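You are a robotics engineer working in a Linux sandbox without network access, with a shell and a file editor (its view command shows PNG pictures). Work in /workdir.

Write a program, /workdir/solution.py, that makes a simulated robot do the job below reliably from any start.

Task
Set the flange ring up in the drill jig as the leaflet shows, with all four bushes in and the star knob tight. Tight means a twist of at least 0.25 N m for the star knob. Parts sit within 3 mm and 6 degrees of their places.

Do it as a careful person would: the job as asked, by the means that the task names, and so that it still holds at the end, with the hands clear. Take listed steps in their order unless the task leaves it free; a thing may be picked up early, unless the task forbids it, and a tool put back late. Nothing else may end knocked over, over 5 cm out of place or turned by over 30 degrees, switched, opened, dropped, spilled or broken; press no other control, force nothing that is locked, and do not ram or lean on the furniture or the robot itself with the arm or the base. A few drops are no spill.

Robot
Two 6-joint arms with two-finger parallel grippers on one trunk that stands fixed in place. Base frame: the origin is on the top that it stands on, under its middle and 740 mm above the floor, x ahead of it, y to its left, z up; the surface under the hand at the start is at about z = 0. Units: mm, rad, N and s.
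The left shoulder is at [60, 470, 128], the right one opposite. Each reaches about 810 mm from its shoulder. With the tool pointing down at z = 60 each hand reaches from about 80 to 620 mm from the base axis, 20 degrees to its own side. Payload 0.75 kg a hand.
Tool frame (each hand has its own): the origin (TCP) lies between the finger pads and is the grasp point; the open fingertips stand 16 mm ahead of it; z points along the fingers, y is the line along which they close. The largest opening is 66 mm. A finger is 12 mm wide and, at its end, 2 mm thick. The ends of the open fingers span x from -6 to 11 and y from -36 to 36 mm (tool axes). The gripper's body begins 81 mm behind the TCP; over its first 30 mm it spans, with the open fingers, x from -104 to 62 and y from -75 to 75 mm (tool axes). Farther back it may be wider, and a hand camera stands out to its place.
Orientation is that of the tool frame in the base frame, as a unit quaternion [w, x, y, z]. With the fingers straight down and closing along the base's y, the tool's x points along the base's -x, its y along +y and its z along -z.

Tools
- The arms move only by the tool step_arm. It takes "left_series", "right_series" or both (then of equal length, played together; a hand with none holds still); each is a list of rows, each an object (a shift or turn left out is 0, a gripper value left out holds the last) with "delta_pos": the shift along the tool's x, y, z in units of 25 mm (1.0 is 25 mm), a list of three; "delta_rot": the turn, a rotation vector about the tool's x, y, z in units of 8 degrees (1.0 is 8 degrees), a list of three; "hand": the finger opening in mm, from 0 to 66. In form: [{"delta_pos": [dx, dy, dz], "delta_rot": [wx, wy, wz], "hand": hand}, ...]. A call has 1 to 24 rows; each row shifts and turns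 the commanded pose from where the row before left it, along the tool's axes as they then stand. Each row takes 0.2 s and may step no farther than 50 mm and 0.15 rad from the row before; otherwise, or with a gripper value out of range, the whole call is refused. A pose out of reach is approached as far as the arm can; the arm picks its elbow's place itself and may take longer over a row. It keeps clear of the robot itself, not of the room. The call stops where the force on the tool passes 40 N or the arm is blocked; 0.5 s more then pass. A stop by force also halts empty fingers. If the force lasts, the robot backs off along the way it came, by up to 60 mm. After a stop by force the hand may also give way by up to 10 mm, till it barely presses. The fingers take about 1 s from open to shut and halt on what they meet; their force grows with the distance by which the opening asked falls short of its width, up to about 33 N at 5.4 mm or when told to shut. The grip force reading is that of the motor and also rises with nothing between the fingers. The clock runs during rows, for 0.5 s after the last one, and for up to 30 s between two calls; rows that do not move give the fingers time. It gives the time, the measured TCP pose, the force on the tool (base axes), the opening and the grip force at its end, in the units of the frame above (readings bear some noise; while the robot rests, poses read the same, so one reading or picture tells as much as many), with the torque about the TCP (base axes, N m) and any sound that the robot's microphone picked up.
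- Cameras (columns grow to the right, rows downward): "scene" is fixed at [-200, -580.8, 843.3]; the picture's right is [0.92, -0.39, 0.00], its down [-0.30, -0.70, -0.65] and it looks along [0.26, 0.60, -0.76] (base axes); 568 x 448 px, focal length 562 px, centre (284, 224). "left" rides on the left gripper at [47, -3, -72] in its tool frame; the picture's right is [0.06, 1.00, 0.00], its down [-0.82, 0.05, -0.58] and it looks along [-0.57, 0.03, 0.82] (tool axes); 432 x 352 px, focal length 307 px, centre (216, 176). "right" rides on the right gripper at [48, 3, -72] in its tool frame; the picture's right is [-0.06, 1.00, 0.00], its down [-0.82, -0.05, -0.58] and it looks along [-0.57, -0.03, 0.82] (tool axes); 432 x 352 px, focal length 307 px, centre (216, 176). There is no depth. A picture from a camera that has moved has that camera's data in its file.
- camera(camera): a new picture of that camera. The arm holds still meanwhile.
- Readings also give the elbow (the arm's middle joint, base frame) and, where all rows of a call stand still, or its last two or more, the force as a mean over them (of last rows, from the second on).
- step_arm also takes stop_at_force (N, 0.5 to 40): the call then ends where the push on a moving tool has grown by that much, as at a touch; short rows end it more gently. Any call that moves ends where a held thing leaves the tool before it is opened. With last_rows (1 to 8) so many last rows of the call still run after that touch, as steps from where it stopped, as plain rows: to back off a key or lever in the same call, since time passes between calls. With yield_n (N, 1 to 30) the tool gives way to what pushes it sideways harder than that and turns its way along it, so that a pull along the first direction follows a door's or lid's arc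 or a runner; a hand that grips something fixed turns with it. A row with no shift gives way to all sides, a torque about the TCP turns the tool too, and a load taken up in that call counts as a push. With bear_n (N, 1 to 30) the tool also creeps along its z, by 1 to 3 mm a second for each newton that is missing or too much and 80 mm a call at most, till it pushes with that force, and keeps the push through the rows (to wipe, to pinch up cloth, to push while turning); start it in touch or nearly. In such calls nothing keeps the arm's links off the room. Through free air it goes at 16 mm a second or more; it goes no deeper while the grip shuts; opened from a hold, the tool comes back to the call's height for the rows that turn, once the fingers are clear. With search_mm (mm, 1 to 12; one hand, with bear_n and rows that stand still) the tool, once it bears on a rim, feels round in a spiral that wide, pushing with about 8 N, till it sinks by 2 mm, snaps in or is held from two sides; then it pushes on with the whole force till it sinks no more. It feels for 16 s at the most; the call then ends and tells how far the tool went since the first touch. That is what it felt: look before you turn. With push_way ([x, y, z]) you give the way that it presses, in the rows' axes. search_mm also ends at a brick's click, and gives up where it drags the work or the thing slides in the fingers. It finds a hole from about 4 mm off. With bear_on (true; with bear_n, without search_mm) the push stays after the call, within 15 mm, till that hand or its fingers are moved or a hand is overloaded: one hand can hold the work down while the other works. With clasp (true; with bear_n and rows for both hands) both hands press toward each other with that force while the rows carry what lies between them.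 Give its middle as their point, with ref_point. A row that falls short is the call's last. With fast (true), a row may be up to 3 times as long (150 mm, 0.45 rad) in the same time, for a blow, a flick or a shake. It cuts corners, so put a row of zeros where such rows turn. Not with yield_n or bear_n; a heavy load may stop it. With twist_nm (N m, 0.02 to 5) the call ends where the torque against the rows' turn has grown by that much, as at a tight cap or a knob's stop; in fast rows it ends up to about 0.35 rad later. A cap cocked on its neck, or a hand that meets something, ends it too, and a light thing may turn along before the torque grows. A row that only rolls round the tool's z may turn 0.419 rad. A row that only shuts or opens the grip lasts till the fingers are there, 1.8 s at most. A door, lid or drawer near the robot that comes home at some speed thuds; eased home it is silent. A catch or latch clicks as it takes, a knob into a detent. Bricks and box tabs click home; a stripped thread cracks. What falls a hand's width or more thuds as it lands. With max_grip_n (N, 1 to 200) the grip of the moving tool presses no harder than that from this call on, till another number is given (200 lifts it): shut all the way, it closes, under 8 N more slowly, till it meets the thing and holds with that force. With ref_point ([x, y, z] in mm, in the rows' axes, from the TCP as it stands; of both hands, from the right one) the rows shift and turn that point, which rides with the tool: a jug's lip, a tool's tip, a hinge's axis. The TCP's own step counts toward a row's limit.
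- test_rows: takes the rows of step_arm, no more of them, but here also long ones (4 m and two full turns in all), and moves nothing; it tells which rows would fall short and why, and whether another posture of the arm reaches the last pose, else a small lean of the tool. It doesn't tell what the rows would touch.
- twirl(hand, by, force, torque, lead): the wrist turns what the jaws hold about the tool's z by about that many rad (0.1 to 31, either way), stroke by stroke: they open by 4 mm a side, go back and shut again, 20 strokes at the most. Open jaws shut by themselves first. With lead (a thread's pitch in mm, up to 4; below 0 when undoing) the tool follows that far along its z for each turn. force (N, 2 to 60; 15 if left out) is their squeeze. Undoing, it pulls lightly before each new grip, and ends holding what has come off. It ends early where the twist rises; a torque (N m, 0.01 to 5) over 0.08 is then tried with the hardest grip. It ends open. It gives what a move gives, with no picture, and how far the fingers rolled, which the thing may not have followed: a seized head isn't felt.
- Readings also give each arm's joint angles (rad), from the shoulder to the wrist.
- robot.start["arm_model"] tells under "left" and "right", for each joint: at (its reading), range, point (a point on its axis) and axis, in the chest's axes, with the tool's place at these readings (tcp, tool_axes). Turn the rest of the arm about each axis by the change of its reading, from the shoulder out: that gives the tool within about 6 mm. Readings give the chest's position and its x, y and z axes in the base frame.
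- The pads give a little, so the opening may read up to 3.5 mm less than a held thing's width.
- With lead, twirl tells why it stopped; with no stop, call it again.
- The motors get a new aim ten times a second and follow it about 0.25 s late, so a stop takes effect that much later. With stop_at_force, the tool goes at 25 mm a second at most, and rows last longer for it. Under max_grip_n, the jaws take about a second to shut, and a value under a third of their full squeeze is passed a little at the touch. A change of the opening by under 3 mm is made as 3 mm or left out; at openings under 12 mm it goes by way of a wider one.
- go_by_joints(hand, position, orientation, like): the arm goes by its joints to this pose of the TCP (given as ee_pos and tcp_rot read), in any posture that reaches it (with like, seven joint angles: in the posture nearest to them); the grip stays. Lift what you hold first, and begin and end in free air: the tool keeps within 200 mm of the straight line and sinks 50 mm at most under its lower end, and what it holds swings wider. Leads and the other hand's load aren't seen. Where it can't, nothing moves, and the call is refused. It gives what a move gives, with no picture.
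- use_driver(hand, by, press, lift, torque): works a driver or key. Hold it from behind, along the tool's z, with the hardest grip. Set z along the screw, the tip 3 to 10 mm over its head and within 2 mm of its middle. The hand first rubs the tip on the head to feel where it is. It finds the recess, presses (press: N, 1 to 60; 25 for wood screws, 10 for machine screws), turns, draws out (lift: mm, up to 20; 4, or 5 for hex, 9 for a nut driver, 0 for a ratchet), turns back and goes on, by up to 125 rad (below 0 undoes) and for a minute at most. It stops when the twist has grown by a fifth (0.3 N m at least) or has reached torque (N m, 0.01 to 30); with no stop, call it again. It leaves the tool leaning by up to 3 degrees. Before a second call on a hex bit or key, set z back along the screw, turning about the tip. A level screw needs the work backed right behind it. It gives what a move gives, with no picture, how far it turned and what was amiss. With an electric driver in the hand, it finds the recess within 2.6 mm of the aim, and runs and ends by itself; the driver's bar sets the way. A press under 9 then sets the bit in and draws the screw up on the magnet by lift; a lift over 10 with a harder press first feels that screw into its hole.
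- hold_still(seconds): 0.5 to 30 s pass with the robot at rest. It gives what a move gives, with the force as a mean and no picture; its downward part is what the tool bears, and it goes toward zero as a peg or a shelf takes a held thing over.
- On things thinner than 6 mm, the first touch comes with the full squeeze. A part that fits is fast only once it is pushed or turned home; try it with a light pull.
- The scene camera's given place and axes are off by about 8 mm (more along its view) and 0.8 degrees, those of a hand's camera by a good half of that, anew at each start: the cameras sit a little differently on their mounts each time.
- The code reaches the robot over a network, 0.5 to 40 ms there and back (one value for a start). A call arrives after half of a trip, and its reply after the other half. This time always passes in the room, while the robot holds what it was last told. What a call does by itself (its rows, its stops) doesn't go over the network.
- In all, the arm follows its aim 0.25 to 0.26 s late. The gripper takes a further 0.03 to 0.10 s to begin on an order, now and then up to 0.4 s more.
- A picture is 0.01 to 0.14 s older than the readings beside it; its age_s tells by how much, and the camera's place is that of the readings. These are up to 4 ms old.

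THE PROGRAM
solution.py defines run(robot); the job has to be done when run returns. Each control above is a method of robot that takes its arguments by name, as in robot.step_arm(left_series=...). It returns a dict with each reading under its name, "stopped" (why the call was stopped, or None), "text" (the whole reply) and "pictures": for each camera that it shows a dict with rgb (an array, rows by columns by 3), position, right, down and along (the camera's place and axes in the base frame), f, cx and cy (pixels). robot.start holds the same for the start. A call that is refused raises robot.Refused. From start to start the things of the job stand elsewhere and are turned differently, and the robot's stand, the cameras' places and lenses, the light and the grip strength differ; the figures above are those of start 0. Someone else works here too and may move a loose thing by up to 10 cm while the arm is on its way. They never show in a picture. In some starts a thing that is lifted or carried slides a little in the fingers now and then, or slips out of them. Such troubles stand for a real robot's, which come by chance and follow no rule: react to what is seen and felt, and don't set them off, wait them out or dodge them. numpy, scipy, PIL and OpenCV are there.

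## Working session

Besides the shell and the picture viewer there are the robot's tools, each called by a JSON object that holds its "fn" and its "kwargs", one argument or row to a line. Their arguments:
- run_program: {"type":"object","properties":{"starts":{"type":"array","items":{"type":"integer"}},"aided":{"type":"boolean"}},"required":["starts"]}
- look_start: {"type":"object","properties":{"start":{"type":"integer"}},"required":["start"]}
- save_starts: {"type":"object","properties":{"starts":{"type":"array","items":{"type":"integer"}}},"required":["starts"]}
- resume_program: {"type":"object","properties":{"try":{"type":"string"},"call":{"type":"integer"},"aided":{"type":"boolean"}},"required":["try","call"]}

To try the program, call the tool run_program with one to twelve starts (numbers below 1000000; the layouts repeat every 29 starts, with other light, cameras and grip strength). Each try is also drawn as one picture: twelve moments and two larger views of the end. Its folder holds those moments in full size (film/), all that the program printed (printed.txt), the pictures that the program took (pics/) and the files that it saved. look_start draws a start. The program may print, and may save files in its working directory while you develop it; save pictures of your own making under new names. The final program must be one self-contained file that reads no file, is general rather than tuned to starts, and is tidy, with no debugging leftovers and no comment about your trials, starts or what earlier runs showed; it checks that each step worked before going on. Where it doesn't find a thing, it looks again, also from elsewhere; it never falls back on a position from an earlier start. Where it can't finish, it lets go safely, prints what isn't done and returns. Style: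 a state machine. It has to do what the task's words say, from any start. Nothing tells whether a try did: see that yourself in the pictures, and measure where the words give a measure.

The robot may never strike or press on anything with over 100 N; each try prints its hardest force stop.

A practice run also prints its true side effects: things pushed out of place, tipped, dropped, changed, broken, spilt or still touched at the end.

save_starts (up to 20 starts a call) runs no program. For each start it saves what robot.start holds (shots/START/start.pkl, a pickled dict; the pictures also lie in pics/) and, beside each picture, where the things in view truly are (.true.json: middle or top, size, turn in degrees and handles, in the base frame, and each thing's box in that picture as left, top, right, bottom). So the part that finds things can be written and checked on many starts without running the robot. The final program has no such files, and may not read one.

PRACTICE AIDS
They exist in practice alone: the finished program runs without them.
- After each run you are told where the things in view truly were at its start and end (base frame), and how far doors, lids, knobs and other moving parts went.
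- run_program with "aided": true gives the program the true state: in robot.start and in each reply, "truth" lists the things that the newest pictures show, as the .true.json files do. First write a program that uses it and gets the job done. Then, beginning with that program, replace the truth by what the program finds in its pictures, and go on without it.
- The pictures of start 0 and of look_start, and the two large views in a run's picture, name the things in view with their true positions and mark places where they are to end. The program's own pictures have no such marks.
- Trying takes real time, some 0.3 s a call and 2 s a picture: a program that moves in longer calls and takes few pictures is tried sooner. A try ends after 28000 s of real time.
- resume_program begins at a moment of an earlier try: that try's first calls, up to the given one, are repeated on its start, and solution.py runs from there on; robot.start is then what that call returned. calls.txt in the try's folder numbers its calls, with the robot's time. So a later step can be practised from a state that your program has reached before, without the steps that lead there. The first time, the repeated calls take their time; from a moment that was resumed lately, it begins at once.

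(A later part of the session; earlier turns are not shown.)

```bash
cd /workdir && cat src/1_geometry.py
```

```text
"""Set the flange ring up in the drill jig, in the order of the leaflet.

Three rest buttons, centring boss, flange ring, bush plate, four drill bushes,
thrust collar and star knob go on one after the other, then the knob is
tightened. Outline models of the parts are fitted to the pictures; one Kalman
filter turns these fits into the places of the parts and into the errors of the
arms' readings. The job itself is the state machine in class Job.

Units: mm, rad, N. Poses are 4 x 4 matrices.
"""
import itertools
from collections import Counter
from contextlib import suppress
from dataclasses import dataclass
from functools import cache, cached_property

import cv2
import numpy as np
from scipy.ndimage import gaussian_filter1d
from scipy.spatial.transform import Rotation

DEG = np.pi / 180


# ---------------------------------------------------------------- poses

def rot_x(angle):
    c, s = np.cos(angle), np.sin(angle)
    return np.array([[1, 0, 0], [0, c, -s], [0, s, c]])


def rot_y(angle):
    c, s = np.cos(angle), np.sin(angle)
    return np.array([[c, 0, s], [0, 1, 0], [-s, 0, c]])


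def rot_z(angle):
    c, s = np.cos(angle), np.sin(angle)
    return np.array([[c, -s, 0], [s, c, 0], [0, 0, 1]])


def make_pose(position=(0, 0, 0), rotation=None):
    pose = np.eye(4)
    pose[:3, 3] = position
    if rotation is not None:
        pose[:3, :3] = rotation
    return pose


def level_pose(x=0.0, y=0.0, z=0.0, yaw=0.0):
    return make_pose((x, y, z), rot_z(yaw))


def raised(pose, height):
    return level_pose(z=height) @ pose


def inverse(pose):
    return make_pose(-pose[:3, :3].T @ pose[:3, 3], pose[:3, :3].T)


def from_twist(twist):
    """Pose for a shift and a rotation vector, six numbers in all."""
    return make_pose(twist[:3], cv2.Rodrigues(np.array(twist[3:], float))[0])


def to_twist(pose):
    return np.r_[pose[:3, 3], Rotation.from_matrix(pose[:3, :3]).as_rotvec()]


def adjoint(pose):
    """Matrix that carries a small twist out of the pose's own frame."""
    rotation = pose[:3, :3]
    lever = np.cross(pose[:3, 3], rotation.T).T
    return np.block([[rotation, lever], [np.zeros((3, 3)), rotation]])


def transform(pose, points):
    return np.asarray(points) @ pose[:3, :3].T + pose[:3, 3]


def wrap(angle):
    return (angle + np.pi) % (2 * np.pi) - np.pi


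def yaw_of(pose):
    """Heading of a level part, or of a hand that points down."""
    return np.arctan2(-pose[0, 1], pose[1, 1])


def tilt_of(pose):
    return np.arccos(np.clip(pose[2, 2], -1, 1))


def spread(across, up, tilt_deg, yaw_deg):
    """Standard deviations of a twist."""
    return np.array([across, across, up, tilt_deg * DEG, tilt_deg * DEG, yaw_deg * DEG])


# ---------------------------------------------------------------- part models

def ring_points(radius, z, count=8, x=0.0, y=0.0):
    angles = np.arange(count) * 2 * np.pi / count
    return np.c_[x + radius * np.cos(angles), y + radius * np.sin(angles), np.full(count, z)]


def edge_samples(start, end, spacing, sure=True):
    """Rows of point, step along the edge, and whether the edge always shows."""
    start, end = np.array(start, float), np.array(end, float)
    count = max(1, round(np.linalg.norm(end - start) / spacing))
    step = (end - start) / count
    points = start + (np.arange(count)[:, None] + 0.5) * step
    return np.c_[points, np.tile(np.r_[step, sure], (count, 1))]


class Shape:
    """How a part looks: its edges, the upright cylinders it is made of, its colours."""

    def __init__(self, radius, height, period=0.0, tilts_deg=(0,)):
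        self.radius, self.height = radius, height
        self.period = period                      # turn after which it looks the same; 0 if round
        self.tilts = np.array(tilts_deg) * DEG    # in which it may come to lie after a fall
        self.edges = np.zeros((0, 7))
        self.walls, self.solids, self.slabs, self.holes, self.patches = [], [], [], [], []

    def add_rim(self, radius, z, x=0.0, y=0.0, sure=True):
        count = int(14 * np.sqrt(radius))
        points = ring_points(radius, z, count, x, y)
        steps = (np.roll(points, -1, 0) - np.roll(points, 1, 0)) / 2
        self.edges = np.r_[self.edges, np.c_[points, steps, np.full(count, sure)]]

    def add_outline(self, corners, z, sure=True):
        for start, end in zip(corners, np.roll(corners, -1, 0)):
            self.edges = np.r_[self.edges, edge_samples([*start, z], [*end, z], 3.5, sure)]

    def add_slab(self, left, right, half_width, corner, z):
        inner = half_width - corner
        half = [(right, inner), (right - corner, half_width), (left + corner, half_width), (left, inner)]
        self.add_outline(half + [(x, -y) for x, y in half[::-1]], z)
        self.slabs.append((((left + right) / 2, 0, 0), ((right - left) / 2, half_width, z)))

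    def add_post(self, radius, low, high, x=0.0, bore=0.0, wall=True):
        self.solids.append((x, radius, bore, low, high))
        if wall:
            self.walls.append((x, radius, low + 1, high - 1))

    def add_patch(self, material, points):
        self.patches.append((material, np.array(points, float)))

    @property
    def material(self):
        return self.patches[0][0]

    @cached_property
    def core(self):
        """Points well inside the part, twelve for each cylinder."""
        return np.vstack([ring_points((radius + bore) / 2, z, 6, x) for x, radius, bore, low, high in self.solids
                          for z in (0.75 * low + 0.25 * high, 0.25 * low + 0.75 * high)])

    def edges_from(self, eye):
        """All edges, with the cylinders' flanks as they show from this eye point."""
        edges = [self.edges]
        for x, radius, low, high in self.walls:
            distance = np.hypot(eye[0] - x, eye[1])
            if distance > 1.2 * radius:
                for side in (-1, 1):
                    angle = np.arctan2(eye[1], eye[0] - x) + side * np.arccos(radius / distance)
                    foot = x + radius * np.cos(angle), radius * np.sin(angle)
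                    edges.append(edge_samples([*foot, low], [*foot, high], 2.5, sure=False))
        return np.vstack(edges)

    def hides(self, points, eye, margin):
        """Which points lie behind the part, if it were wider by the margin."""
        hidden = np.zeros(len(points), bool)
        ray = eye - points
        rise = np.where(abs(ray[:, 2]) < 1e-6, 1e-6, ray[:, 2])
        for x, radius, bore, low, high in self.solids:
            levels = np.array([[low + 0.3], [high - 0.3]])
            enter, leave = np.sort(np.clip((levels - points[:, 2]) / rise, 0, 1), axis=0)
            offset, run = points[:, :2] - (x, 0), ray[:, :2]
            nearest = np.clip(-(offset * run).sum(1) / ((run ** 2).sum(1) + 1e-9), enter, leave)
            near, first, last = (np.linalg.norm(offset + t[:, None] * run, axis=1)
                                 for t in (nearest, enter, leave))
            hidden |= (leave > enter) & (near < radius + margin) & (np.maximum(first, last) > bore - margin)
        return hidden

    def distance(self, points, widest=np.inf):
        """Rough distance of points from the part, or from its pieces up to a radius; below zero inside."""
        x, radius, bore, low, high = np.array(self.solids).T[..., None]
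        out, z = np.hypot(points[:, 0] - x, points[:, 1]), points[:, 2]
        posts = np.max([out - radius, np.where(bore > 0, bore - out, -radius), z - high, low - z], axis=0)
        slabs = [(abs(points - middle) - half).max(1) for middle, half in self.slabs if half[1] < widest]
        return np.min([*np.where(radius < widest, posts, np.inf), *slabs], axis=0)

    def attitudes(self, tilt):
        """Rotations with this tilt that look different from each other."""
        headings = np.arange(0, 360, 30) if self.period > 2 or np.sin(tilt) > 0.1 else [0]
        spins = (0, 24, 48) if 0 < self.period < 2 else [0]
        return [rot_z(heading * DEG) @ rot_y(tilt) @ rot_z(spin * DEG) for heading in headings for spin in spins]

    def depth(self, tilt):
        """How far the part reaches below its origin when it is tilted."""
        return max(radius * np.sin(tilt) - z * np.cos(tilt) for _, radius, _, *ends in self.solids for z in ends)


JIG_TOP, STUD_TOP, PIN_X = 16.0, 94.0, 72.0
BUTTON_HOLES = [(42 * np.cos(a * DEG), 42 * np.sin(a * DEG)) for a in (90, 210, 330)]
BUSH_HOLES = [(40 * np.cos(a * DEG), 40 * np.sin(a * DEG)) for a in (45, 135, 225, 315)]
STAND_TOP, STAND_PITCH = 16.0, 48.0
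PLATE_TOP = 12.0
PEG_RADIUS, PEG_TILTS = 10, (0, 40, 70, 90, 125, 180)      # of buttons and bushes


def stand_slots(count):
    return (np.arange(count) - (count - 1) / 2) * STAND_PITCH


def jig_shape():
    shape = Shape(100, STUD_TOP, 2 * np.pi)
    shape.add_slab(-63.7, 89.7, 61.7, 7.9, JIG_TOP - 0.1)
    for x, y in BUTTON_HOLES:
        shape.add_rim(4.3, JIG_TOP - 0.3, x, y)
        shape.holes.append(level_pose(x, y, JIG_TOP))
    for x in (0, 26):
        shape.add_post(63, 0, JIG_TOP - 0.5, x, wall=False)
    shape.add_post(5.8, JIG_TOP, 81)
    shape.add_post(4.8, 81, STUD_TOP - 1, wall=False)
    shape.add_rim(4.0, STUD_TOP, sure=False)
    shape.add_post(8.7, JIG_TOP, 42, PIN_X)
    shape.add_rim(8.7, 42, PIN_X, sure=False)
    shape.add_post(4.8, 42, 63, PIN_X)
    shape.add_rim(3.1, 64.6, PIN_X, sure=False)
    shape.add_patch("iron", [(x, y, JIG_TOP) for x in (-54, -20, 48, 80) for y in (-52, -20, 20, 52)])
    shape.add_patch("bench", [(x, y, 0) for x in (-50, 13, 76) for y in (-80, 80)]
                    + [(x, y, 0) for x in (-82, 108) for y in (-45, 0, 45)])
    return shape


def stand_shape(count):
    end = stand_slots(count)[-1] + 22
    shape = Shape(end, STAND_TOP, np.pi)
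    shape.add_slab(-end, end, 22, 5.1, STAND_TOP - 0.2)
    for x in stand_slots(count):
        shape.add_post(22, 0, STAND_TOP - 0.5, x, wall=False)
        shape.holes.append(level_pose(x, 0, STAND_TOP))
    shape.add_patch("wood", [(x, y, STAND_TOP) for x in stand_slots(count - 1) for y in (-14, 0, 14)])
    shape.add_patch("bench", [(x, y, 4) for x in stand_slots(count) for y in (-36, 36)])
    for side in (-1, 1):
        shape.add_patch("wood", [(side * (end - 7), y, STAND_TOP) for y in (-14, 14)])
        shape.add_patch("bench", [(side * (end + 10), y, z) for y in (-12, 0, 12) for z in (0, STAND_TOP)])
    return shape


def button_shape():
    shape = Shape(8, 12, tilts_deg=PEG_TILTS)
    shape.add_post(8, 0, 11.5)
    shape.add_rim(7.9, 11.55)
    shape.add_rim(7.8, 0.3, sure=False)
    shape.add_post(4, -10, 0)
    shape.add_rim(3.5, -9.7, sure=False)
    shape.add_patch("black", ring_points(4.5, 12))
    return shape


def bush_shape():
    shape = Shape(9, 14, tilts_deg=PEG_TILTS)
    shape.add_post(9, 0, 13.4, bore=4.2)
    shape.add_rim(8.5, 14)
    shape.add_rim(8.8, 0.3, sure=False)
    shape.add_rim(4.0, 14, sure=False)
    shape.add_rim(3.2, 13.1)
    shape.add_post(6, -11, 0, bore=3.2)
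    shape.add_rim(5.5, -10.7, sure=False)
    shape.add_rim(3.2, -11)
    shape.add_patch("steel", ring_points(6.2, 14))
    shape.add_patch("dark", ring_points(1, 13.5, 3))
    return shape


def boss_shape():
    shape = Shape(28.5, 50, tilts_deg=(0, 20, 90, 124))
    shape.add_post(28.5, 0, 22.5)
    shape.add_post(26.7, 22.5, 26, wall=False)
    shape.add_post(11.9, 26, 48.5, bore=6.5)
    shape.add_rim(28.5, 22.3, sure=False)
    shape.add_rim(26.7, 26)
    shape.add_rim(10.5, 50)
    shape.add_rim(6.9, 50)
    shape.add_patch("steel", np.r_[ring_points(21, 26), ring_points(9, 50, 4)])
    shape.add_patch("bench", ring_points(46, 10, 12))
    return shape


def flange_shape():
    shape = Shape(51, 16, tilts_deg=(0, 20))
    shape.add_post(51, 0, 15.7, bore=29.3)
    shape.add_rim(50.6, 16)
    shape.add_rim(29.7, 16)
    shape.add_patch("steel", ring_points(40, 16, 12))
    shape.add_patch("bench", ring_points(66, 6, 12))
    shape.add_patch("bench", ring_points(10, 8, 4))
    return shape


def plate_shape():
    shape = Shape(60, 28, 2 * np.pi)
    flank = np.arccos(40 / PIN_X)
    back, nose = np.linspace(flank, 2 * np.pi - flank, 66), np.linspace(-flank, flank, 10)
    shape.add_outline(np.r_[np.c_[np.cos(back), np.sin(back)] * 53.5,
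                            np.c_[np.cos(nose), np.sin(nose)] * 13.5 + (PIN_X, 0)], PLATE_TOP)
    for share in (0, 0.25, 0.5, 0.75, 1):
        shape.add_post(53.5 - 40 * share, 0, PLATE_TOP, PIN_X * share, wall=False)
    for x, y in BUSH_HOLES:
        shape.add_rim(7.25, PLATE_TOP, x, y)
        shape.holes.append(level_pose(x, y, PLATE_TOP))
    shape.add_rim(6.35, PLATE_TOP, PIN_X)
    shape.add_post(17.2, PLATE_TOP, 27, bore=12.5)
    shape.add_rim(17.3, 27.2, sure=False)
    shape.add_rim(12.5, 27.2)
    shape.add_patch("red", [*ring_points(46, PLATE_TOP, 4), *ring_points(27, PLATE_TOP, 4)])
    shape.add_patch("red", [(58, 10, PLATE_TOP), (58, -10, PLATE_TOP), (82, 0, PLATE_TOP)])
    shape.add_patch("bench", [*ring_points(68, 4, 12)[2:11], (70, 36, 4), (70, -36, 4), (100, 0, 4)])
    return shape


def collar_shape():
    shape = Shape(18, 12, tilts_deg=(0, 25, 55, 85))
    shape.add_post(18, 0, 11.5, bore=7.4)
    shape.add_rim(17.5, 12)
    shape.add_rim(18, 0.5, sure=False)
    shape.add_rim(7.35, 12)
    shape.add_rim(6.3, 10.9, sure=False)
    shape.add_patch("brass", ring_points(12.5, 12))
    shape.add_patch("bench", ring_points(30, 5, 10))
    return shape


def knob_outline(mean=22.45, swing=1.8, count=80):
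    angles = np.arange(count) * 2 * np.pi / count
    radii = mean + swing * np.cos(5 * angles) - 0.25 * np.cos(10 * angles)
    return radii[:, None] * np.c_[np.cos(angles), np.sin(angles)]


def knob_shape():
    shape = Shape(24, 28, 2 * np.pi / 5, (0, 48, 85, 180))
    shape.add_post(23, 12, 24.7, wall=False)
    shape.add_post(13, 0, 12, wall=False)
    shape.add_post(19, 24.7, 28, wall=False)
    shape.add_outline(knob_outline(), 24.7)
    shape.add_outline(knob_outline(19.8, 1.57), 28, sure=False)
    shape.add_outline(knob_outline(), 12.3, sure=False)
    shape.add_rim(12.7, 0.3)
    shape.add_rim(8.6, 28)
    shape.add_rim(6.3, 28)
    shape.add_patch("black", ring_points(15, 28, 10))
    shape.add_patch("brass", ring_points(7.5, 28))
    shape.add_patch("bench", ring_points(40, 16, 10))
    return shape


def finger_corners(gap, side):
    """Outline of a finger as the hand camera sees it, from between the fingertips."""
    inner = gap / 2
    corners = np.array([(-26.3, inner + 6, -60), (-4.8, inner, 0), (4.8, inner, 0),
                        (4.8, inner + 2.7, 0), (17.5, inner + 27.2, -60)])
    return corners * (1, side, 1)


def fingers_shape(gap):
    shape = Shape(0, 0)
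    for side in (-1, 1):
        far_root, far_tip, near_tip, outer_tip, near_root = finger_corners(gap, side)
        for start, end in ((far_tip, (far_tip + far_root) / 2), (far_tip, near_tip),
                           (outer_tip, (3 * outer_tip + near_root) / 4)):
            samples = edge_samples(start, end, 0.8)[1:-1]
            shape.edges = np.r_[shape.edges, samples]
            inward = (-1.5, 0, 0) if start is outer_tip else (0, 1.5 * side, 0)
            shape.add_patch("finger", samples[::3, :3] + inward)
    return shape
```

```bash
cd /workdir && cat src/2_vision.py
```

```text
# ---------------------------------------------------------------- pictures

WORK_X, WORK_Y = (-130, 450), (-520, 520)      # the part of the bench that the hands can serve
FREE_STRIP = (-70, 345)                        # beyond these x the leaflet's stand may rise from the bench


def beyond_strip(points):
    """How far points reach into the room where the leaflet may lean."""
    return np.maximum(FREE_STRIP[0] - points[..., 0], points[..., 0] - FREE_STRIP[1]) - 0.45 * points[..., 2]


def soft_step(value, middle, width):
    return np.clip((value - middle) / width + 0.5, 0, 1)


def bench_grid(step, z):
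    return np.moveaxis(np.mgrid[WORK_X[0]:WORK_X[1]:step, WORK_Y[0]:WORK_Y[1]:step, z:z + 1][..., 0], 0, -1)


class View:
    """One picture, with what is needed to read edges and colours from it."""

    def __init__(self, picture, rig, gap):
        self.rgb = np.asarray(picture["rgb"], np.float32)
        self.focal = picture["f"]
        self.centre = np.array([picture["cx"], picture["cy"]]) - 0.5
        self.rig, self.gap = rig, gap
        self.camera = rig.camera(rig.errors)
        self.usable = np.zeros(self.rgb.shape[:2], np.uint8)
        self.usable[3:-3, 3:-3] = 1

    def project(self, points):
        """Pixels of points given in the camera's frame."""
        return points[..., :2] / np.maximum(points[..., 2:], 5) * self.focal + self.centre

    def index(self, pixels):
        rows, columns = self.usable.shape
        return (np.clip(np.rint(pixels[..., 1]), 0, rows - 1).astype(int),
                np.clip(np.rint(pixels[..., 0]), 0, columns - 1).astype(int))

    def shows(self, points):
        return self.usable[self.index(self.project(points))] > 0

    def mask_fingers(self, grip_in_camera):
        for side in (-1, 1):
            corners = finger_corners(self.gap, side)
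            corners = np.r_[corners, corners[[-1, 0]] + (0, 80 * side, 0)]
            pixels = self.project(transform(grip_in_camera, corners))
            pixels[0] += 2 * (pixels[0] - pixels[1])
            pixels[-1, 1] = pixels[0, 1]
            outline = [np.rint(pixels).astype(np.int32)]
            cv2.fillPoly(self.usable, outline, 0)
            cv2.polylines(self.usable, outline, True, 0, 7)

    @cached_property
    def tint(self):
        """Log of red to green, of blue to green and of brightness, less those of the bench."""
        logs = np.log(cv2.GaussianBlur(self.rgb, (0, 0), 0.7) + 8)
        tint = np.dstack([logs[..., 0] - logs[..., 1], logs[..., 2] - logs[..., 1], logs.mean(2)])
        lit = tint[(tint[..., 2] > 3.7) & (tint[..., 1] < 0.25) & (self.usable > 0)]
        if len(lit) > 500:
            greenest = np.median(lit[lit[:, 0] < np.percentile(lit[:, 0], 6) + 0.12], axis=0)
            if self.rig.bench_tint is None or greenest[0] < self.rig.bench_tint[0] + 0.08:
                self.rig.bench_tint = greenest
        return tint if self.rig.bench_tint is None else tint - self.rig.bench_tint

    def likeness(self, material, index):
        """How well the pixels' colours suit a material, from 0 to 1."""
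        if material == "finger":
            return soft_step(self.rgb[index].mean(-1), 55, -40)
        red, blue, light = np.moveaxis(self.tint[index], -1, 0)
        if material == "bench":
            return soft_step(red, 0.14, -0.08) * soft_step(abs(blue), 0.17, -0.08)
        if material == "red":
            return soft_step(red + blue, 0.65, 0.3)
        if material == "brass":
            return soft_step(blue, -0.22, -0.16) * soft_step(red + blue, 0.6, -0.3)
        if material == "dark":
            return soft_step(light, -0.2, -0.5)
        grey = soft_step(red, 0.15, 0.08) * soft_step(red, 0.6, -0.15) * soft_step(blue, -0.27, 0.1)
        if material == "wood":
            return grey * soft_step(light, 0, 0.3) * np.maximum(soft_step(blue, -0.03, -0.06),
                                                                soft_step(light, 0.5, 0.2))
        if material == "black":
            return grey * soft_step(light, -0.1, -0.4)
        if material == "iron":
            return grey * soft_step(blue, 0.02, 0.05) * soft_step(light, -0.7, 0.3)
        return grey * soft_step(blue, -0.06, 0.06) * soft_step(light, -0.45, 0.3)

    def colour_scores(self, shape, poses, unseen=0.4):
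        """For each pose in the camera's frame, how well each colour patch is met."""
        scores = []
        for material, points in shape.patches:
            seen = np.einsum("kij,nj->kni", poses[:, :3, :3], points) + poses[:, None, :3, 3]
            index = self.index(self.project(seen))
            scores.append(np.where(self.usable[index], self.likeness(material, index), unseen).mean(1))
        return np.array(scores).T

    def blobs(self, material, radius):
        """Rays toward patches of a material and about this radius that stand out all round, the clearest first."""
        def blurred(picture, width):
            return cv2.GaussianBlur(picture.astype(np.float32), (0, 0), width)

        grid = bench_grid(radius / 5, 12)
        index = self.index(self.project(transform(inverse(self.camera), grid)))
        tint = self.tint[index] * (2, 2, 1)
        looks = np.dstack([tint, 2 * np.linalg.norm(tint - blurred(tint, 1.5), axis=2)])
        inside, outside = blurred(looks, 2.2), blurred(looks, 1.2)
        contrasts = np.sort([np.linalg.norm(inside - np.roll(outside, shift, (0, 1)), axis=2)
                             for shift in np.rint(ring_points(11, 0, 12)[:, :2]).astype(int)], axis=0)
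        scores = blurred((self.likeness(material, index) + 0.03) * self.usable[index], 2.5)
        scores *= contrasts[1:5].mean(0) / (0.25 + contrasts[8:].mean(0))
        scores[blurred(self.usable[index], 1.5) < 0.9] = 0
        scores[(beyond_strip(grid) > -10) & (blurred(self.likeness("bench", index), 9) < 0.35)] = 0
        while scores.max() > 0.05:
            cell = cv2.minMaxLoc(scores)[3]
            cv2.circle(scores, cell, 9, 0, -1)
            yield grid[cell[::-1]] - self.camera[:3, 3]

    @cached_property
    def edge_maps(self):
        """For eight directions, whether an edge with that normal lies close to a pixel."""
        smooth = cv2.GaussianBlur(self.rgb, (0, 0), 1.0)
        across, down = cv2.Sobel(smooth, -1, 1, 0) / 8, cv2.Sobel(smooth, -1, 0, 1) / 8
        cosine, sine = (across ** 2 - down ** 2).sum(2), 2 * (across * down).sum(2)
        power = np.hypot(cosine, sine) + 1e-6
        strength = soft_step(np.sqrt(power) / (1.5 + 0.02 * smooth.mean(2)), 1.3, 1.6)
        maps = []
        for angle in np.arange(8) * np.pi / 4:
            aligned = soft_step((cosine * np.cos(angle) + sine * np.sin(angle)) / power, 0.7, 0.4)
            near = cv2.GaussianBlur(cv2.dilate(strength * aligned, np.ones((3, 3))), (0, 0), 1.0)
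            maps.append(np.where(self.usable, near, 0.3))
        return np.array(maps, np.float32)

    def trace(self, pixels, normals, reach):
        """Edges along each normal: their offsets in pixels and strengths from 0 to 1."""
        offsets = np.arange(-reach - 2, reach + 2.25, 0.5)
        profile = 0
        for shift in (-1, 0, 1):
            beside = pixels + shift * normals[:, ::-1] * (1, -1)
            grid = (beside[:, None] + offsets[:, None] * normals[:, None]).astype(np.float32)
            profile = profile + cv2.remap(self.rgb, grid, None, cv2.INTER_CUBIC,
                                          borderMode=cv2.BORDER_REPLICATE) / 3
        slope = 2 * np.linalg.norm(gaussian_filter1d(profile, 1.2, axis=1, order=1), axis=2)
        before, middle, after = slope[:, 3:-5], slope[:, 4:-4], slope[:, 5:-3]
        bend = np.minimum(before - 2 * middle + after, -1e-6)
        places = offsets[4:-4] + 0.5 * np.clip(0.5 * (before - after) / bend, -1, 1)
        contrast = np.maximum(middle / (1.5 + 0.02 * profile[:, 4:-4].mean(2)) - 0.5, 0)
        is_peak = (middle >= before) & (middle > after)
        standing_out = middle / (cv2.dilate(middle, np.ones((1, 13))) + 1e-6)
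        return places, is_peak * contrast / (contrast + 1) * soft_step(standing_out, 0.3, 0.4)


def stated_camera_pose(picture):
    axes = np.c_[picture["right"], picture["down"], picture["along"]]
    return make_pose(picture["position"], Rotation.from_matrix(axes).as_matrix())


class Match:
    """Fit of a shape's edges to a picture, from a guessed pose in the camera's frame."""

    EDGE_NOISE = 0.7      # pixels, for each 4 pixels of edge

    def __init__(self, view, shape, guess, covariance, blockers, reaches=(7, 4, 2)):
        self.view, self.shape, self.guess, self.blockers = view, shape, guess, blockers
        self.root = np.linalg.cholesky(covariance + np.diag(spread(0.02, 0.02, 0.01, 0.01) ** 2))
        self.shift = np.zeros(6)      # twist from the guess, in standard deviations
        self.information, self.pull = np.zeros((6, 6)), np.zeros(6)
        self.share = 0.0              # of the sure edges that are in sight
        self.support = 0.0            # of those that are met
        self.quality = 0.0            # how well the edges are met
        self.all_round = 0.0          # the same for the direction of edges that is met worst
        if self.sample():
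            self.search_picture()
        for reach in reaches:
            if not self.sample():
                self.support = self.quality = self.all_round = 0.0
                break
            self.refine(reach)
        self.colours = view.colour_scores(shape, self.pose[None], unseen=0.6)[0]

    @property
    def pose(self):
        return self.guess @ from_twist(self.root @ self.shift)

    @property
    def convincing(self):
        """Steel mirrors the hand or, tipped over, the bench; so a good outline needs no colour."""
        tipped = tilt_of(self.view.camera @ self.pose) > 0.5
        return (self.support > 0.55 and self.share > 0.15 and self.colours[0] > 1.1 - self.support
                or self.support > 0.6 and self.share > 0.5 and self.quality > (0.3 if tipped else 0.5))

    @cached_property
    def merit(self):
        """How well edges and colour agree, for a fit whose place was not known before."""
        index = self.view.index(self.view.project(transform(self.pose, self.shape.core)))
        colour = self.view.likeness(self.shape.material, index).mean()
        return self.all_round * min(self.share + 0.3, 1) * min(colour + 0.4, 1)

    def sample(self):
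        """Pick the edge points in sight; note how they move with the pose."""
        pose, view = self.pose, self.view
        eye = inverse(pose)[:3, 3]
        edges = self.shape.edges_from(eye)
        edges = edges[~self.shape.hides(edges[:, :3], eye, -0.4)]
        sure_count = edges[:, 6].sum()
        edges = edges[view.shows(transform(pose, edges[:, :3]))]
        for shape, other in self.blockers:
            back = inverse(other)
            edges = edges[~shape.hides(transform(back @ pose, edges[:, :3]), back[:3, 3], 0.8)]
        self.share = edges[:, 6].sum() / max(sure_count, 1)
        if edges[:, 6].sum() < 10:
            return False
        points = transform(pose, edges[:, :3])
        self.pixels = view.project(points)
        steps = view.project(transform(pose, edges[:, :3] + edges[:, 3:6])) - self.pixels
        lengths = np.linalg.norm(steps, axis=1) + 1e-9
        self.normals = steps[:, ::-1] * (1, -1) / lengths[:, None]
        self.weights, self.sure = np.minimum(lengths / 4, 1), edges[:, 6]
        moves = [np.broadcast_to(axis, points.shape) for axis in np.eye(3)]
        moves += [np.cross(axis, edges[:, :3]) for axis in np.eye(3)]
        moves = np.einsum("ij,knj->nik", pose[:3, :3], np.array(moves))
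        depth = points[:, 2, None, None]
        self.flow = view.focal / depth * (moves[:, :2] - points[:, :2, None] / depth * moves[:, 2:])
        self.slopes = np.einsum("ni,nik->nk", self.normals, self.flow)
        return True

    def trial_shifts(self, step, reach, most):
        """Grid of pose changes, `step` pixels apart, along the directions that show most."""
        scaled = self.slopes @ self.root * np.sqrt(2 * self.weights / self.weights.sum())[:, None]
        _, gains, directions = np.linalg.svd(scaled, full_matrices=False)
        spans = np.minimum(3 * gains, reach)
        while np.prod(2 * (spans // step) + 1) > most:
            step *= 1.1
        axes = [np.arange(-(span // step), span // step + 1) * step / max(gain, 1e-6)
                for span, gain in zip(spans, gains)]
        return np.stack(np.meshgrid(*axes), -1).reshape(-1, 6) @ directions, step

    def search_picture(self):
        """Where the guess may be many pixels off, try out poses from coarse to fine."""
        reach = 150
        while reach > 4:
            shifts, step = self.trial_shifts(3, reach, 9000)
            if len(shifts) < 20:
                return
            some = slice(None, None, len(self.pixels) // 110 + 1)
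            twists = (shifts @ self.root.T).astype(np.float32)
            pixels = self.pixels[some] + np.einsum("nik,hk->hni", self.flow[some], twists, optimize=True)
            facing = np.rint(np.arctan2(*self.normals[some].T[::-1]) * 8 / np.pi).astype(int) % 8
            weights = self.weights[some] * (0.5 + self.sure[some])
            scores = self.view.edge_maps[(facing, *self.view.index(pixels))] @ weights / weights.sum()
            scores -= 0.008 * ((self.shift + shifts) ** 2).sum(1)
            best = np.argsort(-scores)[:150]
            pose = self.pose
            poses = np.array([pose @ from_twist(twist) for twist in twists[best]])
            colours = self.view.colour_scores(self.shape, poses).mean(1)
            self.shift = self.shift + shifts[best[np.argmax(scores[best] + 0.5 * colours)]]
            reach = 1.5 * step if step > 3.5 and self.sample() else 0

    def refine(self, reach):
        places, strengths = self.view.trace(self.pixels, self.normals, reach)
        slopes, rows = self.slopes @ self.root, np.arange(len(places))
        change = np.zeros(6)
        if reach > 2:
            grid = np.arange(-reach, reach + 0.1, 0.25)
            rewards = (strengths[..., None] * np.exp(-(places[..., None] - grid) ** 2 / (0.3 * reach))).max(1)
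            shifts, _ = self.trial_shifts(reach / 6, reach * 0.6, 3000)
            cells = np.clip(np.rint((shifts @ slopes.T + reach) * 4), 0, len(grid) - 1).astype(int)
            scores = rewards[rows, cells] @ self.weights / self.weights.sum()
            change = shifts[np.argmax(scores - 0.004 * ((self.shift + shifts) ** 2).sum(1))]
        for width in (1.5, 1.0, 0.7, 0.6):
            misses = places - (slopes @ change)[:, None]
            fitness = strengths / (1 + (misses / (1.5 * width)) ** 2) ** 2
            nearest = fitness.argmax(1)
            weights = self.weights * fitness[rows, nearest] / self.EDGE_NOISE ** 2
            found = places[rows, nearest]
            change = np.linalg.solve(slopes.T * weights @ slopes + np.eye(6),
                                     slopes.T @ (weights * found) - self.shift)
        self.shift = self.shift + change
        misses = found - slopes @ change
        self.information = self.slopes.T * weights @ self.slopes
        self.pull = self.slopes.T @ (weights * misses)
        met = (abs(misses) < 1.2) & (strengths[rows, nearest] > 0.25)
        self.support = np.average(met, weights=self.weights * self.sure)
        self.quality = np.average(fitness[rows, nearest], weights=self.weights * (0.5 + self.sure))
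        directions = self.normals.T * self.weights * fitness[rows, nearest] @ self.normals
        self.all_round = 2 * np.linalg.eigvalsh(directions)[0] / self.weights.sum()


def candidates(view, shape, count=3):
    """Level poses on the bench at which the picture has the shape's colours."""
    step = np.clip(shape.radius / 7, 3, 8)
    grid = bench_grid(step, 0).reshape(-1, 3)
    to_camera = inverse(view.camera)
    material, points = shape.patches[0]
    probes = ring_points(np.hypot(*points[:, :2].T).min(), points[0, 2], 6)
    index = view.index(view.project(transform(to_camera, grid[:, None] + probes)))
    grid = grid[(view.likeness(material, index) * view.usable[index]).mean(1) > 0.3]
    if not len(grid):
        return []
    yaws = np.arange(0, shape.period, 9 * DEG) if shape.period > 2 else [0.0]
    scores = []
    for yaw in yaws:
        poses = np.tile(to_camera @ level_pose(yaw=yaw), (len(grid), 1, 1))
        poses[:, :3, 3] = transform(to_camera, grid)
        colours = view.colour_scores(shape, poses)
        scores.append(colours.prod(1) ** (1 / colours.shape[1]))
    scores, found = np.array(scores), []
    while len(found) < count and scores.max() > 0.5:
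        turn, place = np.unravel_index(scores.argmax(), scores.shape)
        found.append(level_pose(*grid[place], yaws[turn]))
        scores[:, np.linalg.norm(grid - grid[place], axis=1) < 20] = 0
    return found
```

```bash
cd /workdir && cat src/3_belief.py; cat dev/wrap.py; cat dev/p_drop.py; cat dev/mk.sh
```

```text
# ---------------------------------------------------------------- arm geometry

UPPER_ARM, UPPER_ARM_LEAN = np.hypot(300, 59.55), np.arctan2(59.55, 300)
FOREARM, HAND_LENGTH = 300.0, 199.7
LONGEST_REACH = UPPER_ARM + FOREARM - 8
FINGERTIPS = make_pose((2.8, 0, 17))           # the grip frame, in the tool frame
POINTING_DOWN = make_pose(rotation=np.diag([-1.0, 1, -1]))


def tool_pose(shoulder, joints):
    waist = rot_z(joints[0])
    elbow = shoulder + waist @ rot_y(joints[1] + UPPER_ARM_LEAN)[:, 2] * UPPER_ARM
    forearm = waist @ rot_y(joints[1] + joints[2] - np.pi / 2)
    hand = forearm @ rot_x(joints[3]) @ rot_y(joints[4]) @ rot_x(joints[5])
    return make_pose(elbow + forearm[:, 0] * FOREARM + hand[:, 0] * HAND_LENGTH, hand @ rot_y(np.pi / 2))


def joint_angles(shoulder, tool):
    """Joints for a tool pose; one that is too far off is drawn in at the same height."""
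    wrist = tool[:3, 3] - tool[:3, 2] * HAND_LENGTH - shoulder
    out = min(np.hypot(*wrist[:2]), np.sqrt(max(LONGEST_REACH ** 2 - wrist[2] ** 2, 1)))
    span = np.clip(np.hypot(out, wrist[2]), 50, LONGEST_REACH)
    waist = np.arctan2(wrist[1], wrist[0])
    lift = np.arctan2(out, wrist[2]) - np.arccos((UPPER_ARM ** 2 + span ** 2 - FOREARM ** 2) / (2 * UPPER_ARM * span))
    bend = np.arccos((span ** 2 - UPPER_ARM ** 2 - FOREARM ** 2) / (2 * UPPER_ARM * FOREARM))
    hand = (rot_z(waist) @ rot_y(lift + bend - np.pi / 2)).T @ tool[:3, :3] @ rot_y(-np.pi / 2)
    return np.array([waist, lift - UPPER_ARM_LEAN, bend + UPPER_ARM_LEAN, np.arctan2(hand[1, 0], -hand[2, 0]),
                     np.arccos(np.clip(hand[0, 0], -1, 1)), np.arctan2(hand[0, 1], hand[0, 2])])


def read_tool(reply, side):
    w, x, y, z = reply[side + "_tcp_rot"]
    return make_pose(reply[side + "_ee_pos"], Rotation.from_quat([x, y, z, w]).as_matrix())


# ---------------------------------------------------------------- what is known

CAMERA_DOUBT = np.diag(spread(0.8, 0.8, 0.5, 0.5) ** 2)      # between pictures from different sides


class HandRig:
    """An arm with its camera, and the errors that lie between its readings and the truth."""

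    MOUNT, JOINTS, FOOT, SAG, LOCAL = slice(0, 6), slice(6, 12), slice(12, 18), slice(18, 20), slice(20, 26)
    prior = np.r_[spread(4, 5, 0.35, 0.35), np.array([1.3, 0.8, 0.8, 3.5, 1.5, 2.5]) * DEG,
                  spread(3, 3, 0.5, 0.1), 0.4 * DEG, 0.6 * DEG, spread(0.5, 0.5, 0.12, 0.12)]

    def __init__(self, side, start):
        self.name = side
        self.errors = np.zeros(len(self.prior))
        self.bench_tint = None
        self.shoulder = np.add(start["arm_model"][side]["point"][1], np.round(start["chest position"]))
        tool = read_tool(start, side)
        self.joints = joint_angles(self.shoulder, tool)
        self.stated_mount = inverse(tool) @ stated_camera_pose(start["pictures"][side])

    def correct(self, change):
        self.errors = self.errors + change

    def grip(self, errors, joints=None):
        """True pose of the fingertips for the joints' readings."""
        joints = self.joints if joints is None else joints
        forearm_out = np.sin(joints[1] + joints[2])
        true = joints + errors[self.JOINTS]
        true[1:3] += errors[self.SAG] * (2 * np.sin(joints[1] + UPPER_ARM_LEAN) + forearm_out - 1.5, forearm_out)
        foot = make_pose(self.shoulder) @ from_twist(errors[self.FOOT])
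        return foot @ tool_pose(np.zeros(3), true) @ FINGERTIPS @ from_twist(errors[self.LOCAL])

    def mount(self, errors):
        """True pose of the camera in the grip frame."""
        return inverse(FINGERTIPS) @ self.stated_mount @ from_twist(errors[self.MOUNT])

    def camera(self, errors):
        return self.grip(errors) @ self.mount(errors)

    def joints_for(self, grip):
        """The readings at which the fingertips truly have this pose."""
        tool = grip @ inverse(FINGERTIPS)
        for _ in range(4):
            joints = joint_angles(self.shoulder, tool)
            tool = grip @ inverse(self.grip(self.errors, joints)) @ tool_pose(self.shoulder, joints)
        return joint_angles(self.shoulder, tool)


class Body:
    """A thing in the room. Its pose is given in its parent: a body, a hand, or None for the bench."""

    prior = np.zeros(6)

    def __init__(self, name, shape):
        self.name, self.shape = name, shape
        self.parent = self.local = None
        self.score = 0.0      # of the fit by which it was found on the bench

    def correct(self, change):
        if self.local is not None:
            self.local = self.local @ from_twist(change)

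    @property
    def known(self):
        return self.local is not None and (not isinstance(self.parent, Body) or self.parent.known)

    @property
    def pose(self):
        if isinstance(self.parent, HandRig):
            return self.parent.grip(self.parent.errors) @ self.local
        return self.local if self.parent is None else self.parent.pose @ self.local


def distance_to(bodies, points, widest=np.inf):
    gaps = [body.shape.distance(transform(inverse(body.pose), points), widest) for body in bodies]
    return np.min(gaps, axis=0, initial=np.inf)


def slack_for(body, across, up, tilt_deg, yaw_deg):
    return spread(across, up, tilt_deg, yaw_deg if body.shape.period else 0)


def best_first(matches):
    return sorted(matches, key=lambda match: -match.merit)


def pose_slopes(function, errors):
    """A pose that depends on the errors, and its twist for a change of each of them."""
    pose = function(errors)
    changes = inverse(pose) @ np.array([function(errors + step) for step in np.eye(len(errors)) * 1e-6]) / 1e-6
    return pose, changes[:, [0, 1, 2, 2, 0, 1], [3, 3, 3, 1, 2, 0]].T


class Belief:
    """Kalman filter over the rigs' errors and the bodies' poses."""

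    def __init__(self, rigs, bodies):
        self.bodies = bodies
        members = [*rigs, *bodies]
        ends = np.cumsum([len(member.prior) for member in members])
        self.span = {member: slice(end - len(member.prior), end) for member, end in zip(members, ends)}
        self.covariance = np.diag(np.concatenate([member.prior for member in members]) ** 2)

    def fade(self, span, keep, deviations):
        self.covariance[span] *= keep
        self.covariance[:, span] *= keep
        self.covariance[span, span] += np.diag(deviations ** 2)

    def place(self, body, parent, local, deviations):
        body.parent, body.local = parent, local
        self.fade(self.span[body], 0, deviations)

    def loosen(self, body, deviations):
        self.fade(self.span[body], 1, deviations)

    def move_arm(self, rig, joints):
        """Take new readings; the error that is peculiar to a posture fades with the way gone."""
        way = np.abs(joints - rig.joints) @ (400, 400, 400, 200, 200, 30)
        keep = np.exp(-way / 200)
        rig.joints = joints
        rig.errors[rig.LOCAL] *= keep
        end = self.span[rig].stop
        self.fade(slice(end - 6, end), keep, rig.prior[rig.LOCAL] * np.sqrt(1 - keep ** 2))

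    def in_camera(self, rig, body):
        """The body's pose in the camera's frame, and its twist for a change of the state."""
        slopes = np.zeros((6, len(self.covariance)))
        pose, link = np.eye(4), body
        while isinstance(link, Body):
            if link in self.span:
                slopes[:, self.span[link]] = adjoint(inverse(pose))
            pose, link = link.local @ pose, link.parent
        if link is not None and link is not rig:
            pose = link.grip(link.errors) @ pose
        camera, camera_slopes = pose_slopes(rig.mount if link is rig else rig.camera, rig.errors)
        pose = inverse(camera) @ pose
        slopes[:, self.span[rig]] = -adjoint(inverse(pose)) @ camera_slopes
        return pose, slopes

    def others(self, body):
        return [other for other in self.bodies if other.known and other is not body]

    def blockers(self, camera, body, pose):
        """The shapes that may hide a body at this pose, with their poses in the camera's frame."""
        return [(other.shape, inverse(camera) @ other.pose) for other in self.others(body)
                if np.linalg.norm((other.pose - pose)[:2, 3]) < 200]

    def match(self, view, body, slack=None):
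        """Fit a body to a picture; `slack` is added to what is believed about its place."""
        pose, slopes = self.in_camera(view.rig, body)
        covariance = slopes @ self.covariance @ slopes.T
        if slack is not None:
            covariance = covariance + np.diag(slack ** 2)
        return Match(view, body.shape, pose, covariance, self.blockers(view.camera, body, body.pose))

    def absorb(self, body, match):
        """Correct everything by one fit."""
        rig, total = match.view.rig, np.zeros(len(self.covariance))
        for _ in range(3):
            pose, slopes = self.in_camera(rig, body)
            linked = self.covariance @ slopes.T
            gain = linked @ np.linalg.inv(np.eye(6) + match.information @ slopes @ linked)
            miss = to_twist(inverse(pose) @ match.pose) + slopes @ total
            change = gain @ (match.information @ miss + match.pull) - total
            total += change
            for member, span in self.span.items():
                member.correct(change[span])
        self.covariance -= gain @ match.information @ linked.T
        self.covariance = (self.covariance + self.covariance.T) / 2
        match.view.camera = rig.camera(rig.errors)

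    def track(self, view, body, *slacks):
        """Correct by a body that shows where it is believed to be, or has shifted; a second slack takes more proof."""
        match, needed = self.match(view, body), None
        for slack, proof in zip(slacks, (0.04, 0.12)):
            shifted = self.match(view, body, slack)
            if shifted.convincing and shifted.quality > match.quality * match.convincing + proof:
                match, needed = shifted, slack
        if needed is not None:
            self.loosen(body, needed)
        if match.convincing:
            self.absorb(body, match)
        return match.convincing

    def detect(self, view, body):
        """Seek a body anywhere on the bench in this picture; tell whether it was found.

        Of two places for one body, and of two bodies in one place, the better fit is kept."""
        shape, before = body.shape, (body.parent, body.local, self.covariance.copy())
        deviations = slack_for(body, 4, 0.05, 0.05, 8)
        turns = {2 * np.pi: (0, np.pi), 2 * np.pi / 5: (0, 24 * DEG, 48 * DEG)}.get(shape.period, (0,))
        middle = make_pose(shape.patches[0][1].mean(0) * (1, 1, 0))
        fits, to_beat = [], body.score * body.known
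        for pose, turn in itertools.product(candidates(view, shape), turns):
            self.place(body, None, pose @ middle @ level_pose(yaw=turn) @ inverse(middle), deviations)
            guess, slopes = self.in_camera(view.rig, body)
            doubt = np.sqrt(np.diag(slopes @ self.covariance @ slopes.T))
            doubt[[0, 1, 5]] = deviations[[0, 1, 5]] + np.r_[doubt[2], doubt[2], 0] * 0.5
            match = Match(view, shape, guess, np.diag(doubt ** 2), self.blockers(view.camera, body, pose))
            colours = view.colour_scores(shape, match.pose[None], unseen=0.3)
            score = match.support + colours.mean()
            if match.support > 0.7 and match.share > 0.55 and colours.min() > 0.35 and score > to_beat:
                fits.append((score, body.local, match))
        if not fits:
            body.parent, body.local, self.covariance = before
            return False
        body.score, pose, match = max(fits, key=lambda fit: fit[0])
        self.place(body, None, pose, slack_for(body, 60, 0.05, 0.05, 30))
        self.absorb(body, match)
        core = transform(body.pose, shape.core)
        for other in self.others(body):
            if other.parent is None and other.score and distance_to([other], core).min() < -3:
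                min(body, other, key=lambda each: each.score).local = None
        return body.known

    def room_for(self, body, pose):
        """How far a body's inner points would stay from other bodies, the bench and the robot."""
        core = transform(pose, body.shape.core)
        return min(distance_to(self.others(body), core[:12]).min(), core[:, 2].min() + 2,
                   room_clearance(core.mean(0, keepdims=True)) + 2)

    def sightings(self, view, body):
        """Fits, however tilted and on whatever they rest, to the patches of a picture that may be a body."""
        shape, eye, to_camera = body.shape, view.camera[:3, 3], inverse(view.camera)
        covariance = np.diag(slack_for(body, 2 + shape.radius / 4, 2 + shape.radius / 4, 9, 12) ** 2)
        for ray in view.blobs(shape.material, shape.radius):
            points = eye + ray * (np.arange(eye[2], 0, -2)[:, None] - eye[2]) / ray[2]
            free = np.minimum(distance_to(self.others(body), points), points[:, 2])
            posts = distance_to(self.others(body), points[:np.argmax(free <= 2) + 2], PEG_RADIUS)
            if room_clearance(points) < 1 or shape.radius < PEG_RADIUS and posts.min() < 2:
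                continue
            middle = points[np.argmax(free < shape.height / 2)]
            blockers = self.blockers(view.camera, body, make_pose(middle))
            guesses = [to_camera @ make_pose(middle, attitude) @ level_pose(z=-shape.height / 3)
                       for tilt in shape.tilts for attitude in shape.attitudes(tilt)]
            rough = best_first(Match(view, shape, guess, covariance, [], reaches=(2,)) for guess in guesses)
            yield best_first(Match(view, shape, match.pose, covariance / 4, blockers) for match in rough[:5])[0]

    def resting_poses(self, body, middle):
        """For each way in which a body may rest with its middle about there, its poses."""
        shape = body.shape
        columns = [np.linspace(point, point * (1, 1, 0), 200) for point in middle + ring_points(6, 3, 6)]
        floors = {round(max(column[distance_to(self.others(body), column) < 0.5, 2], default=0) / 2) * 2 for column in columns}
        for floor, tilt in itertools.product(floors, shape.tilts):
            yield [make_pose((*middle[:2] - attitude[:2, 2] * shape.height / 2, floor + shape.depth(tilt)), attitude)
                   for attitude in shape.attitudes(tilt)]
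        holes = [other.pose @ hole for other in self.others(body) for hole in other.shape.holes]
        yield from ([hole] for hole in holes if np.linalg.norm(hole[:2, 3] - middle[:2]) < 12)

    def fit_to_views(self, views, body, guesses, deviations):
        """How well a pose near one of the guesses suits all pictures, and that pose. Deviations in bench axes."""
        def fit(view, pose, covariance, **options):
            return Match(view, body.shape, inverse(view.camera) @ pose, covariance + CAMERA_DOUBT,
                         self.blockers(view.camera, body, pose), **options)

        def prior(pose):
            turned = adjoint(make_pose(rotation=pose[:3, :3].T)) * deviations
            return turned @ turned.T + np.diag(slack_for(body, 0, 0, 0, 8) ** 2)

        fits = []
        for pose in sorted(guesses, key=lambda pose: -fit(views[0], pose, prior(pose), reaches=(2,)).merit)[:3]:
            covariance = prior(pose)
            for view in views:
                match = fit(view, pose, covariance)
                pose = view.camera @ match.pose
                covariance = np.linalg.inv(np.linalg.inv(covariance + CAMERA_DOUBT) + match.information)
            matches = [fit(view, pose, 0, reaches=(4, 2)) for view in views]
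            shares = np.array([match.share for match in matches])
            fits.append((shares @ [match.merit for match in matches] / max(shares.sum(), 1.5), pose))
        return max(fits, key=lambda fit: fit[0])

    def settle(self, views, body, guess):
        """Work out from close pictures how a sighted body lies; tell whether it is there at all."""
        fits = []
        for order, across in ((views, 4), (views[::-1], 1.5)):
            merit, pose = self.fit_to_views(order, body, [guess], spread(5, 5, 10, 10))
            fits.append((0.85 * merit, pose))
            fits += [self.fit_to_views(order, body, poses, spread(across, 0.5, 0.7, 12))
                     for poses in self.resting_poses(body, transform(guess, (0, 0, body.shape.height / 2)))]
            guess = max(fits, key=lambda fit: fit[0])[1]
        enough = 0.35 if body.shape.radius < PEG_RADIUS else 0.28
        fits = [fit for fit in fits if fit[0] > enough and self.room_for(body, fit[1]) > -1]
        if fits:
            self.place(body, None, max(fits, key=lambda fit: fit[0])[1], slack_for(body, 1.5, 1.5, 0.7, 3))
        return body.known



# ======================= development wrapper (not part of the final program)
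import pickle as _pickle, traceback as _tb, time as _time
np.set_printoptions(precision=2,suppress=True,linewidth=220)
_LOG=[];_TXT=[]
def dbg(*a):
    _TXT.append(f'[{len(_LOG)-1}] '+' '.join(f'{x:.2f}' if isinstance(x,(float,np.floating)) else str(x) for x in a))
class _Rec:
    def __init__(s,r): s._r=r;s.start=r.start;s.Refused=r.Refused;_LOG.append(('start',{},r.start))
    def __getattr__(s,n):
        f=getattr(s._r,n)
        def g(**k):
            try: r=f(**k)
            except s.Refused as e:
                _LOG.append((n,k,'REFUSED '+str(e)));dbg('REFUSED',n,e);raise
            _LOG.append((n,k,r))
            if n not in('camera','test_rows'):
                extra=[l for l in r['text'].split('\n') if not l.startswith(('left_','right_','time_s','chest','left joints','right joints'))]
                if r.get('stopped') and 'torque grew' not in r['stopped'] or n not in('step_arm','go_by_joints') or not r.get('stopped') and len(' '.join(extra))>70: dbg('   TEXT',n,r.get('stopped'),' '.join(extra)[:400])
            return r
        return g
_run=run
def run(robot):
    t0=_time.time()
    try: globals().get('probe',_run)(_Rec(robot))
    except BaseException: dbg(_tb.format_exc());print(_tb.format_exc()[-150:])
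    finally:
        print('calls',len(_LOG),'pics',sum(e[0]=='camera' for e in _LOG),'real',round(_time.time()-t0))
        _pickle.dump(_LOG,open('log.pkl','wb'));open('dbg.txt','w').write('\n'.join(_TXT)+'\n')
def _patch(cls,name,after=None,before=None):
    f=getattr(cls,name)
    def g(s,*a,**k):
        if before: before(s,*a,**k)
        r=f(s,*a,**k)
        if after: after(r,s,*a,**k)
        return r
    g.__name__=name;setattr(cls,name,g)
_STATES='survey search approach pick carry align insert release tighten verify recover seek_fallen withdraw give_up put_down inspect plan'.split()
for _n in _STATES:
    if hasattr(Job,_n): _patch(Job,_n,before=lambda s,*a,n=_n,**k:dbg('==',n,'|',s.part.name,s.arm and s.arm.side,'t',s.arm and s.arm.reply['time_s'],'tries',s.tries[s.part]))
_patch(Job,'retry',before=lambda s,st:dbg('RETRY',s.part.name,st.__name__))
def _fl(r,s,grips,*a,**k):
    g=grips[-1];dbg('  mv',g[:3,3].round(0),'miss',(s.grip-g)[:3,3].round(1),(to_twist(s.grip@inverse(g))[3:]/DEG).round(1),'F',s.reply[s.side+'_wrist_force'],'gap',s.gap)
_patch(Arm,'follow',after=_fl)
_patch(Arm,'set_fingers',after=lambda r,s,o,**k:dbg('  fingers',o,s.gap,s.reply[s.side+'_gripper_force']))
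def _mt(m,s,view,body,slack=None):
    tw=to_twist(inverse(m.guess)@m.pose)
    if m.share>.1: dbg('    m' if slack is None else '    M',body.name,m.convincing,'s',m.support,'q',m.quality,'sh',m.share,'c',m.colours[0],tw[:3].round(1),(tw[3:]/DEG).round(1))
_patch(Belief,'match',after=_mt)
_patch(Belief,'detect',after=lambda r,s,v,b:r and dbg('found',b.name,b.pose[:2,3].round(0),round(yaw_of(b.pose)/DEG)))
def _pl(r,s):
    if s.hold is not None and s.part.known: dbg('  plan',s.arm.side,r.__name__,'lean',round(np.arctan2(s.hold[2,0],-s.hold[2,2])/DEG),'roll',round(s.arm.roll_for(s.part.pose@s.hold)/DEG),round(s.arm.roll_for(s.step.goal@level_pose(yaw=s.turn)@s.hold)/DEG),'tilt',round(tilt_of(s.part.pose)/DEG),'' if s.step.carrier else 'NOTE detour','anyhow'*int(s.step.grasp.play>4))
_patch(Job,'plan',after=_pl)
_patch(Arm,'can_reach',after=lambda r,s,g,*a:r or dbg('  unreachable',g[-1][:3,3].round(0),_LOG[-1][2]['text'][20:130]))
_patch(Arm,'coax',before=lambda s,g:dbg('NOTE coax',round(s.grip[2,3]-g[2,3],1)),after=lambda r,s,g:dbg('NOTE coaxed',r))
_patch(Arm,'roll',after=lambda r,s,a,**k:dbg('  roll',a,s.twist))
_patch(Job,'confirm',after=lambda r,s,b,p:dbg('NOTE confirm',r,b.name,p[:3,3].round(0),round(tilt_of(p)/DEG),*((b.pose[:3,3].round(0),round(tilt_of(b.pose)/DEG)) if r else ())))
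import os as _os
_n=int(_os.getcwd().split('start')[-1]) if 'start' in _os.getcwd() else int(_os.environ.get('START',0))
if _n>=1000 and _n%2:
    _rng=np.random.default_rng(_n);_when={};_cnt=[None]
    def _arm_drop(s):
        if s.part not in _when:
            _when[s.part]=_rng.choice([0,1,2],p=[.15,.6,.25] if _n<3000 else [.7,.3,0]) if _rng.random()<(.45 if s.part.shape.radius<10 else .3)*(1+(_n>=2000)) else None
            _cnt[:]=[_when[s.part],s]
    _patch(Job,'pick',before=_arm_drop)
    _follow=Arm.follow
    def _f(s,grips,*a,**k):
        if _cnt[0] is not None and _cnt[1].holding:
            _cnt[0]-=1
            if _cnt[0]<0:
                _cnt[0]=None;n=int((_rng.uniform(.15,1) if _n<3000 else _rng.uniform(.6,1) if len(grips)<9 else _rng.uniform(.1,.35))*len(grips))+1;aims,_=s.aims_for(grips[:n]);
                if n>2: s.play(aims[:-2])
                s.play(aims[-2:],min(s.gap+14,66));s.play([s.aim]*3);dbg('DROP',_cnt[1].part.name,s.grip[:3,3].round(0))
                s.slide_to(raised(s.grip,max(0,min(30,100-s.grip[2,3]))));s.set_fingers(0);raise Stopped('dropped')
        return _follow(s,grips,*a,**k)
    Arm.follow=_f
    _give=Job.give_up
    def give_up(s):
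        if s.part.shape.radius<20 and not s.holding:
            dbg('NOTE skipped',s.part.name);print('skipped',s.part.name)
            s.steps=[t for t in s.steps if t.part is not s.part];return s.choose
        return _give(s)
    Job.give_up=give_up
if _n>=3000 and _n%2==0:
    def _shift(s):
        if s.part.name in('rest button 2','bush plate','drill bush 3') and not s.tries[s.part]:
            r=np.random.default_rng(_n+len(_LOG));s.jig.local=level_pose(*r.uniform(-40,40,2))@s.jig.local@level_pose(yaw=r.uniform(-.1,.1));dbg('NOTE jig belief shifted',s.jig.pose[:2,3])
    _patch(Job,'pick',before=_shift)
#!/bin/bash
# builds dev/core.py (final form) and solution.py (with logging when $1 is given)
cd /workdir; cat src/[0-9]_*.py > dev/core.py
if [ -n "$1" ]; then cat dev/core.py dev/wrap.py dev/snap.py > solution.py; [ -f "$1" ] && cat "$1" >> solution.py; fi; true
```

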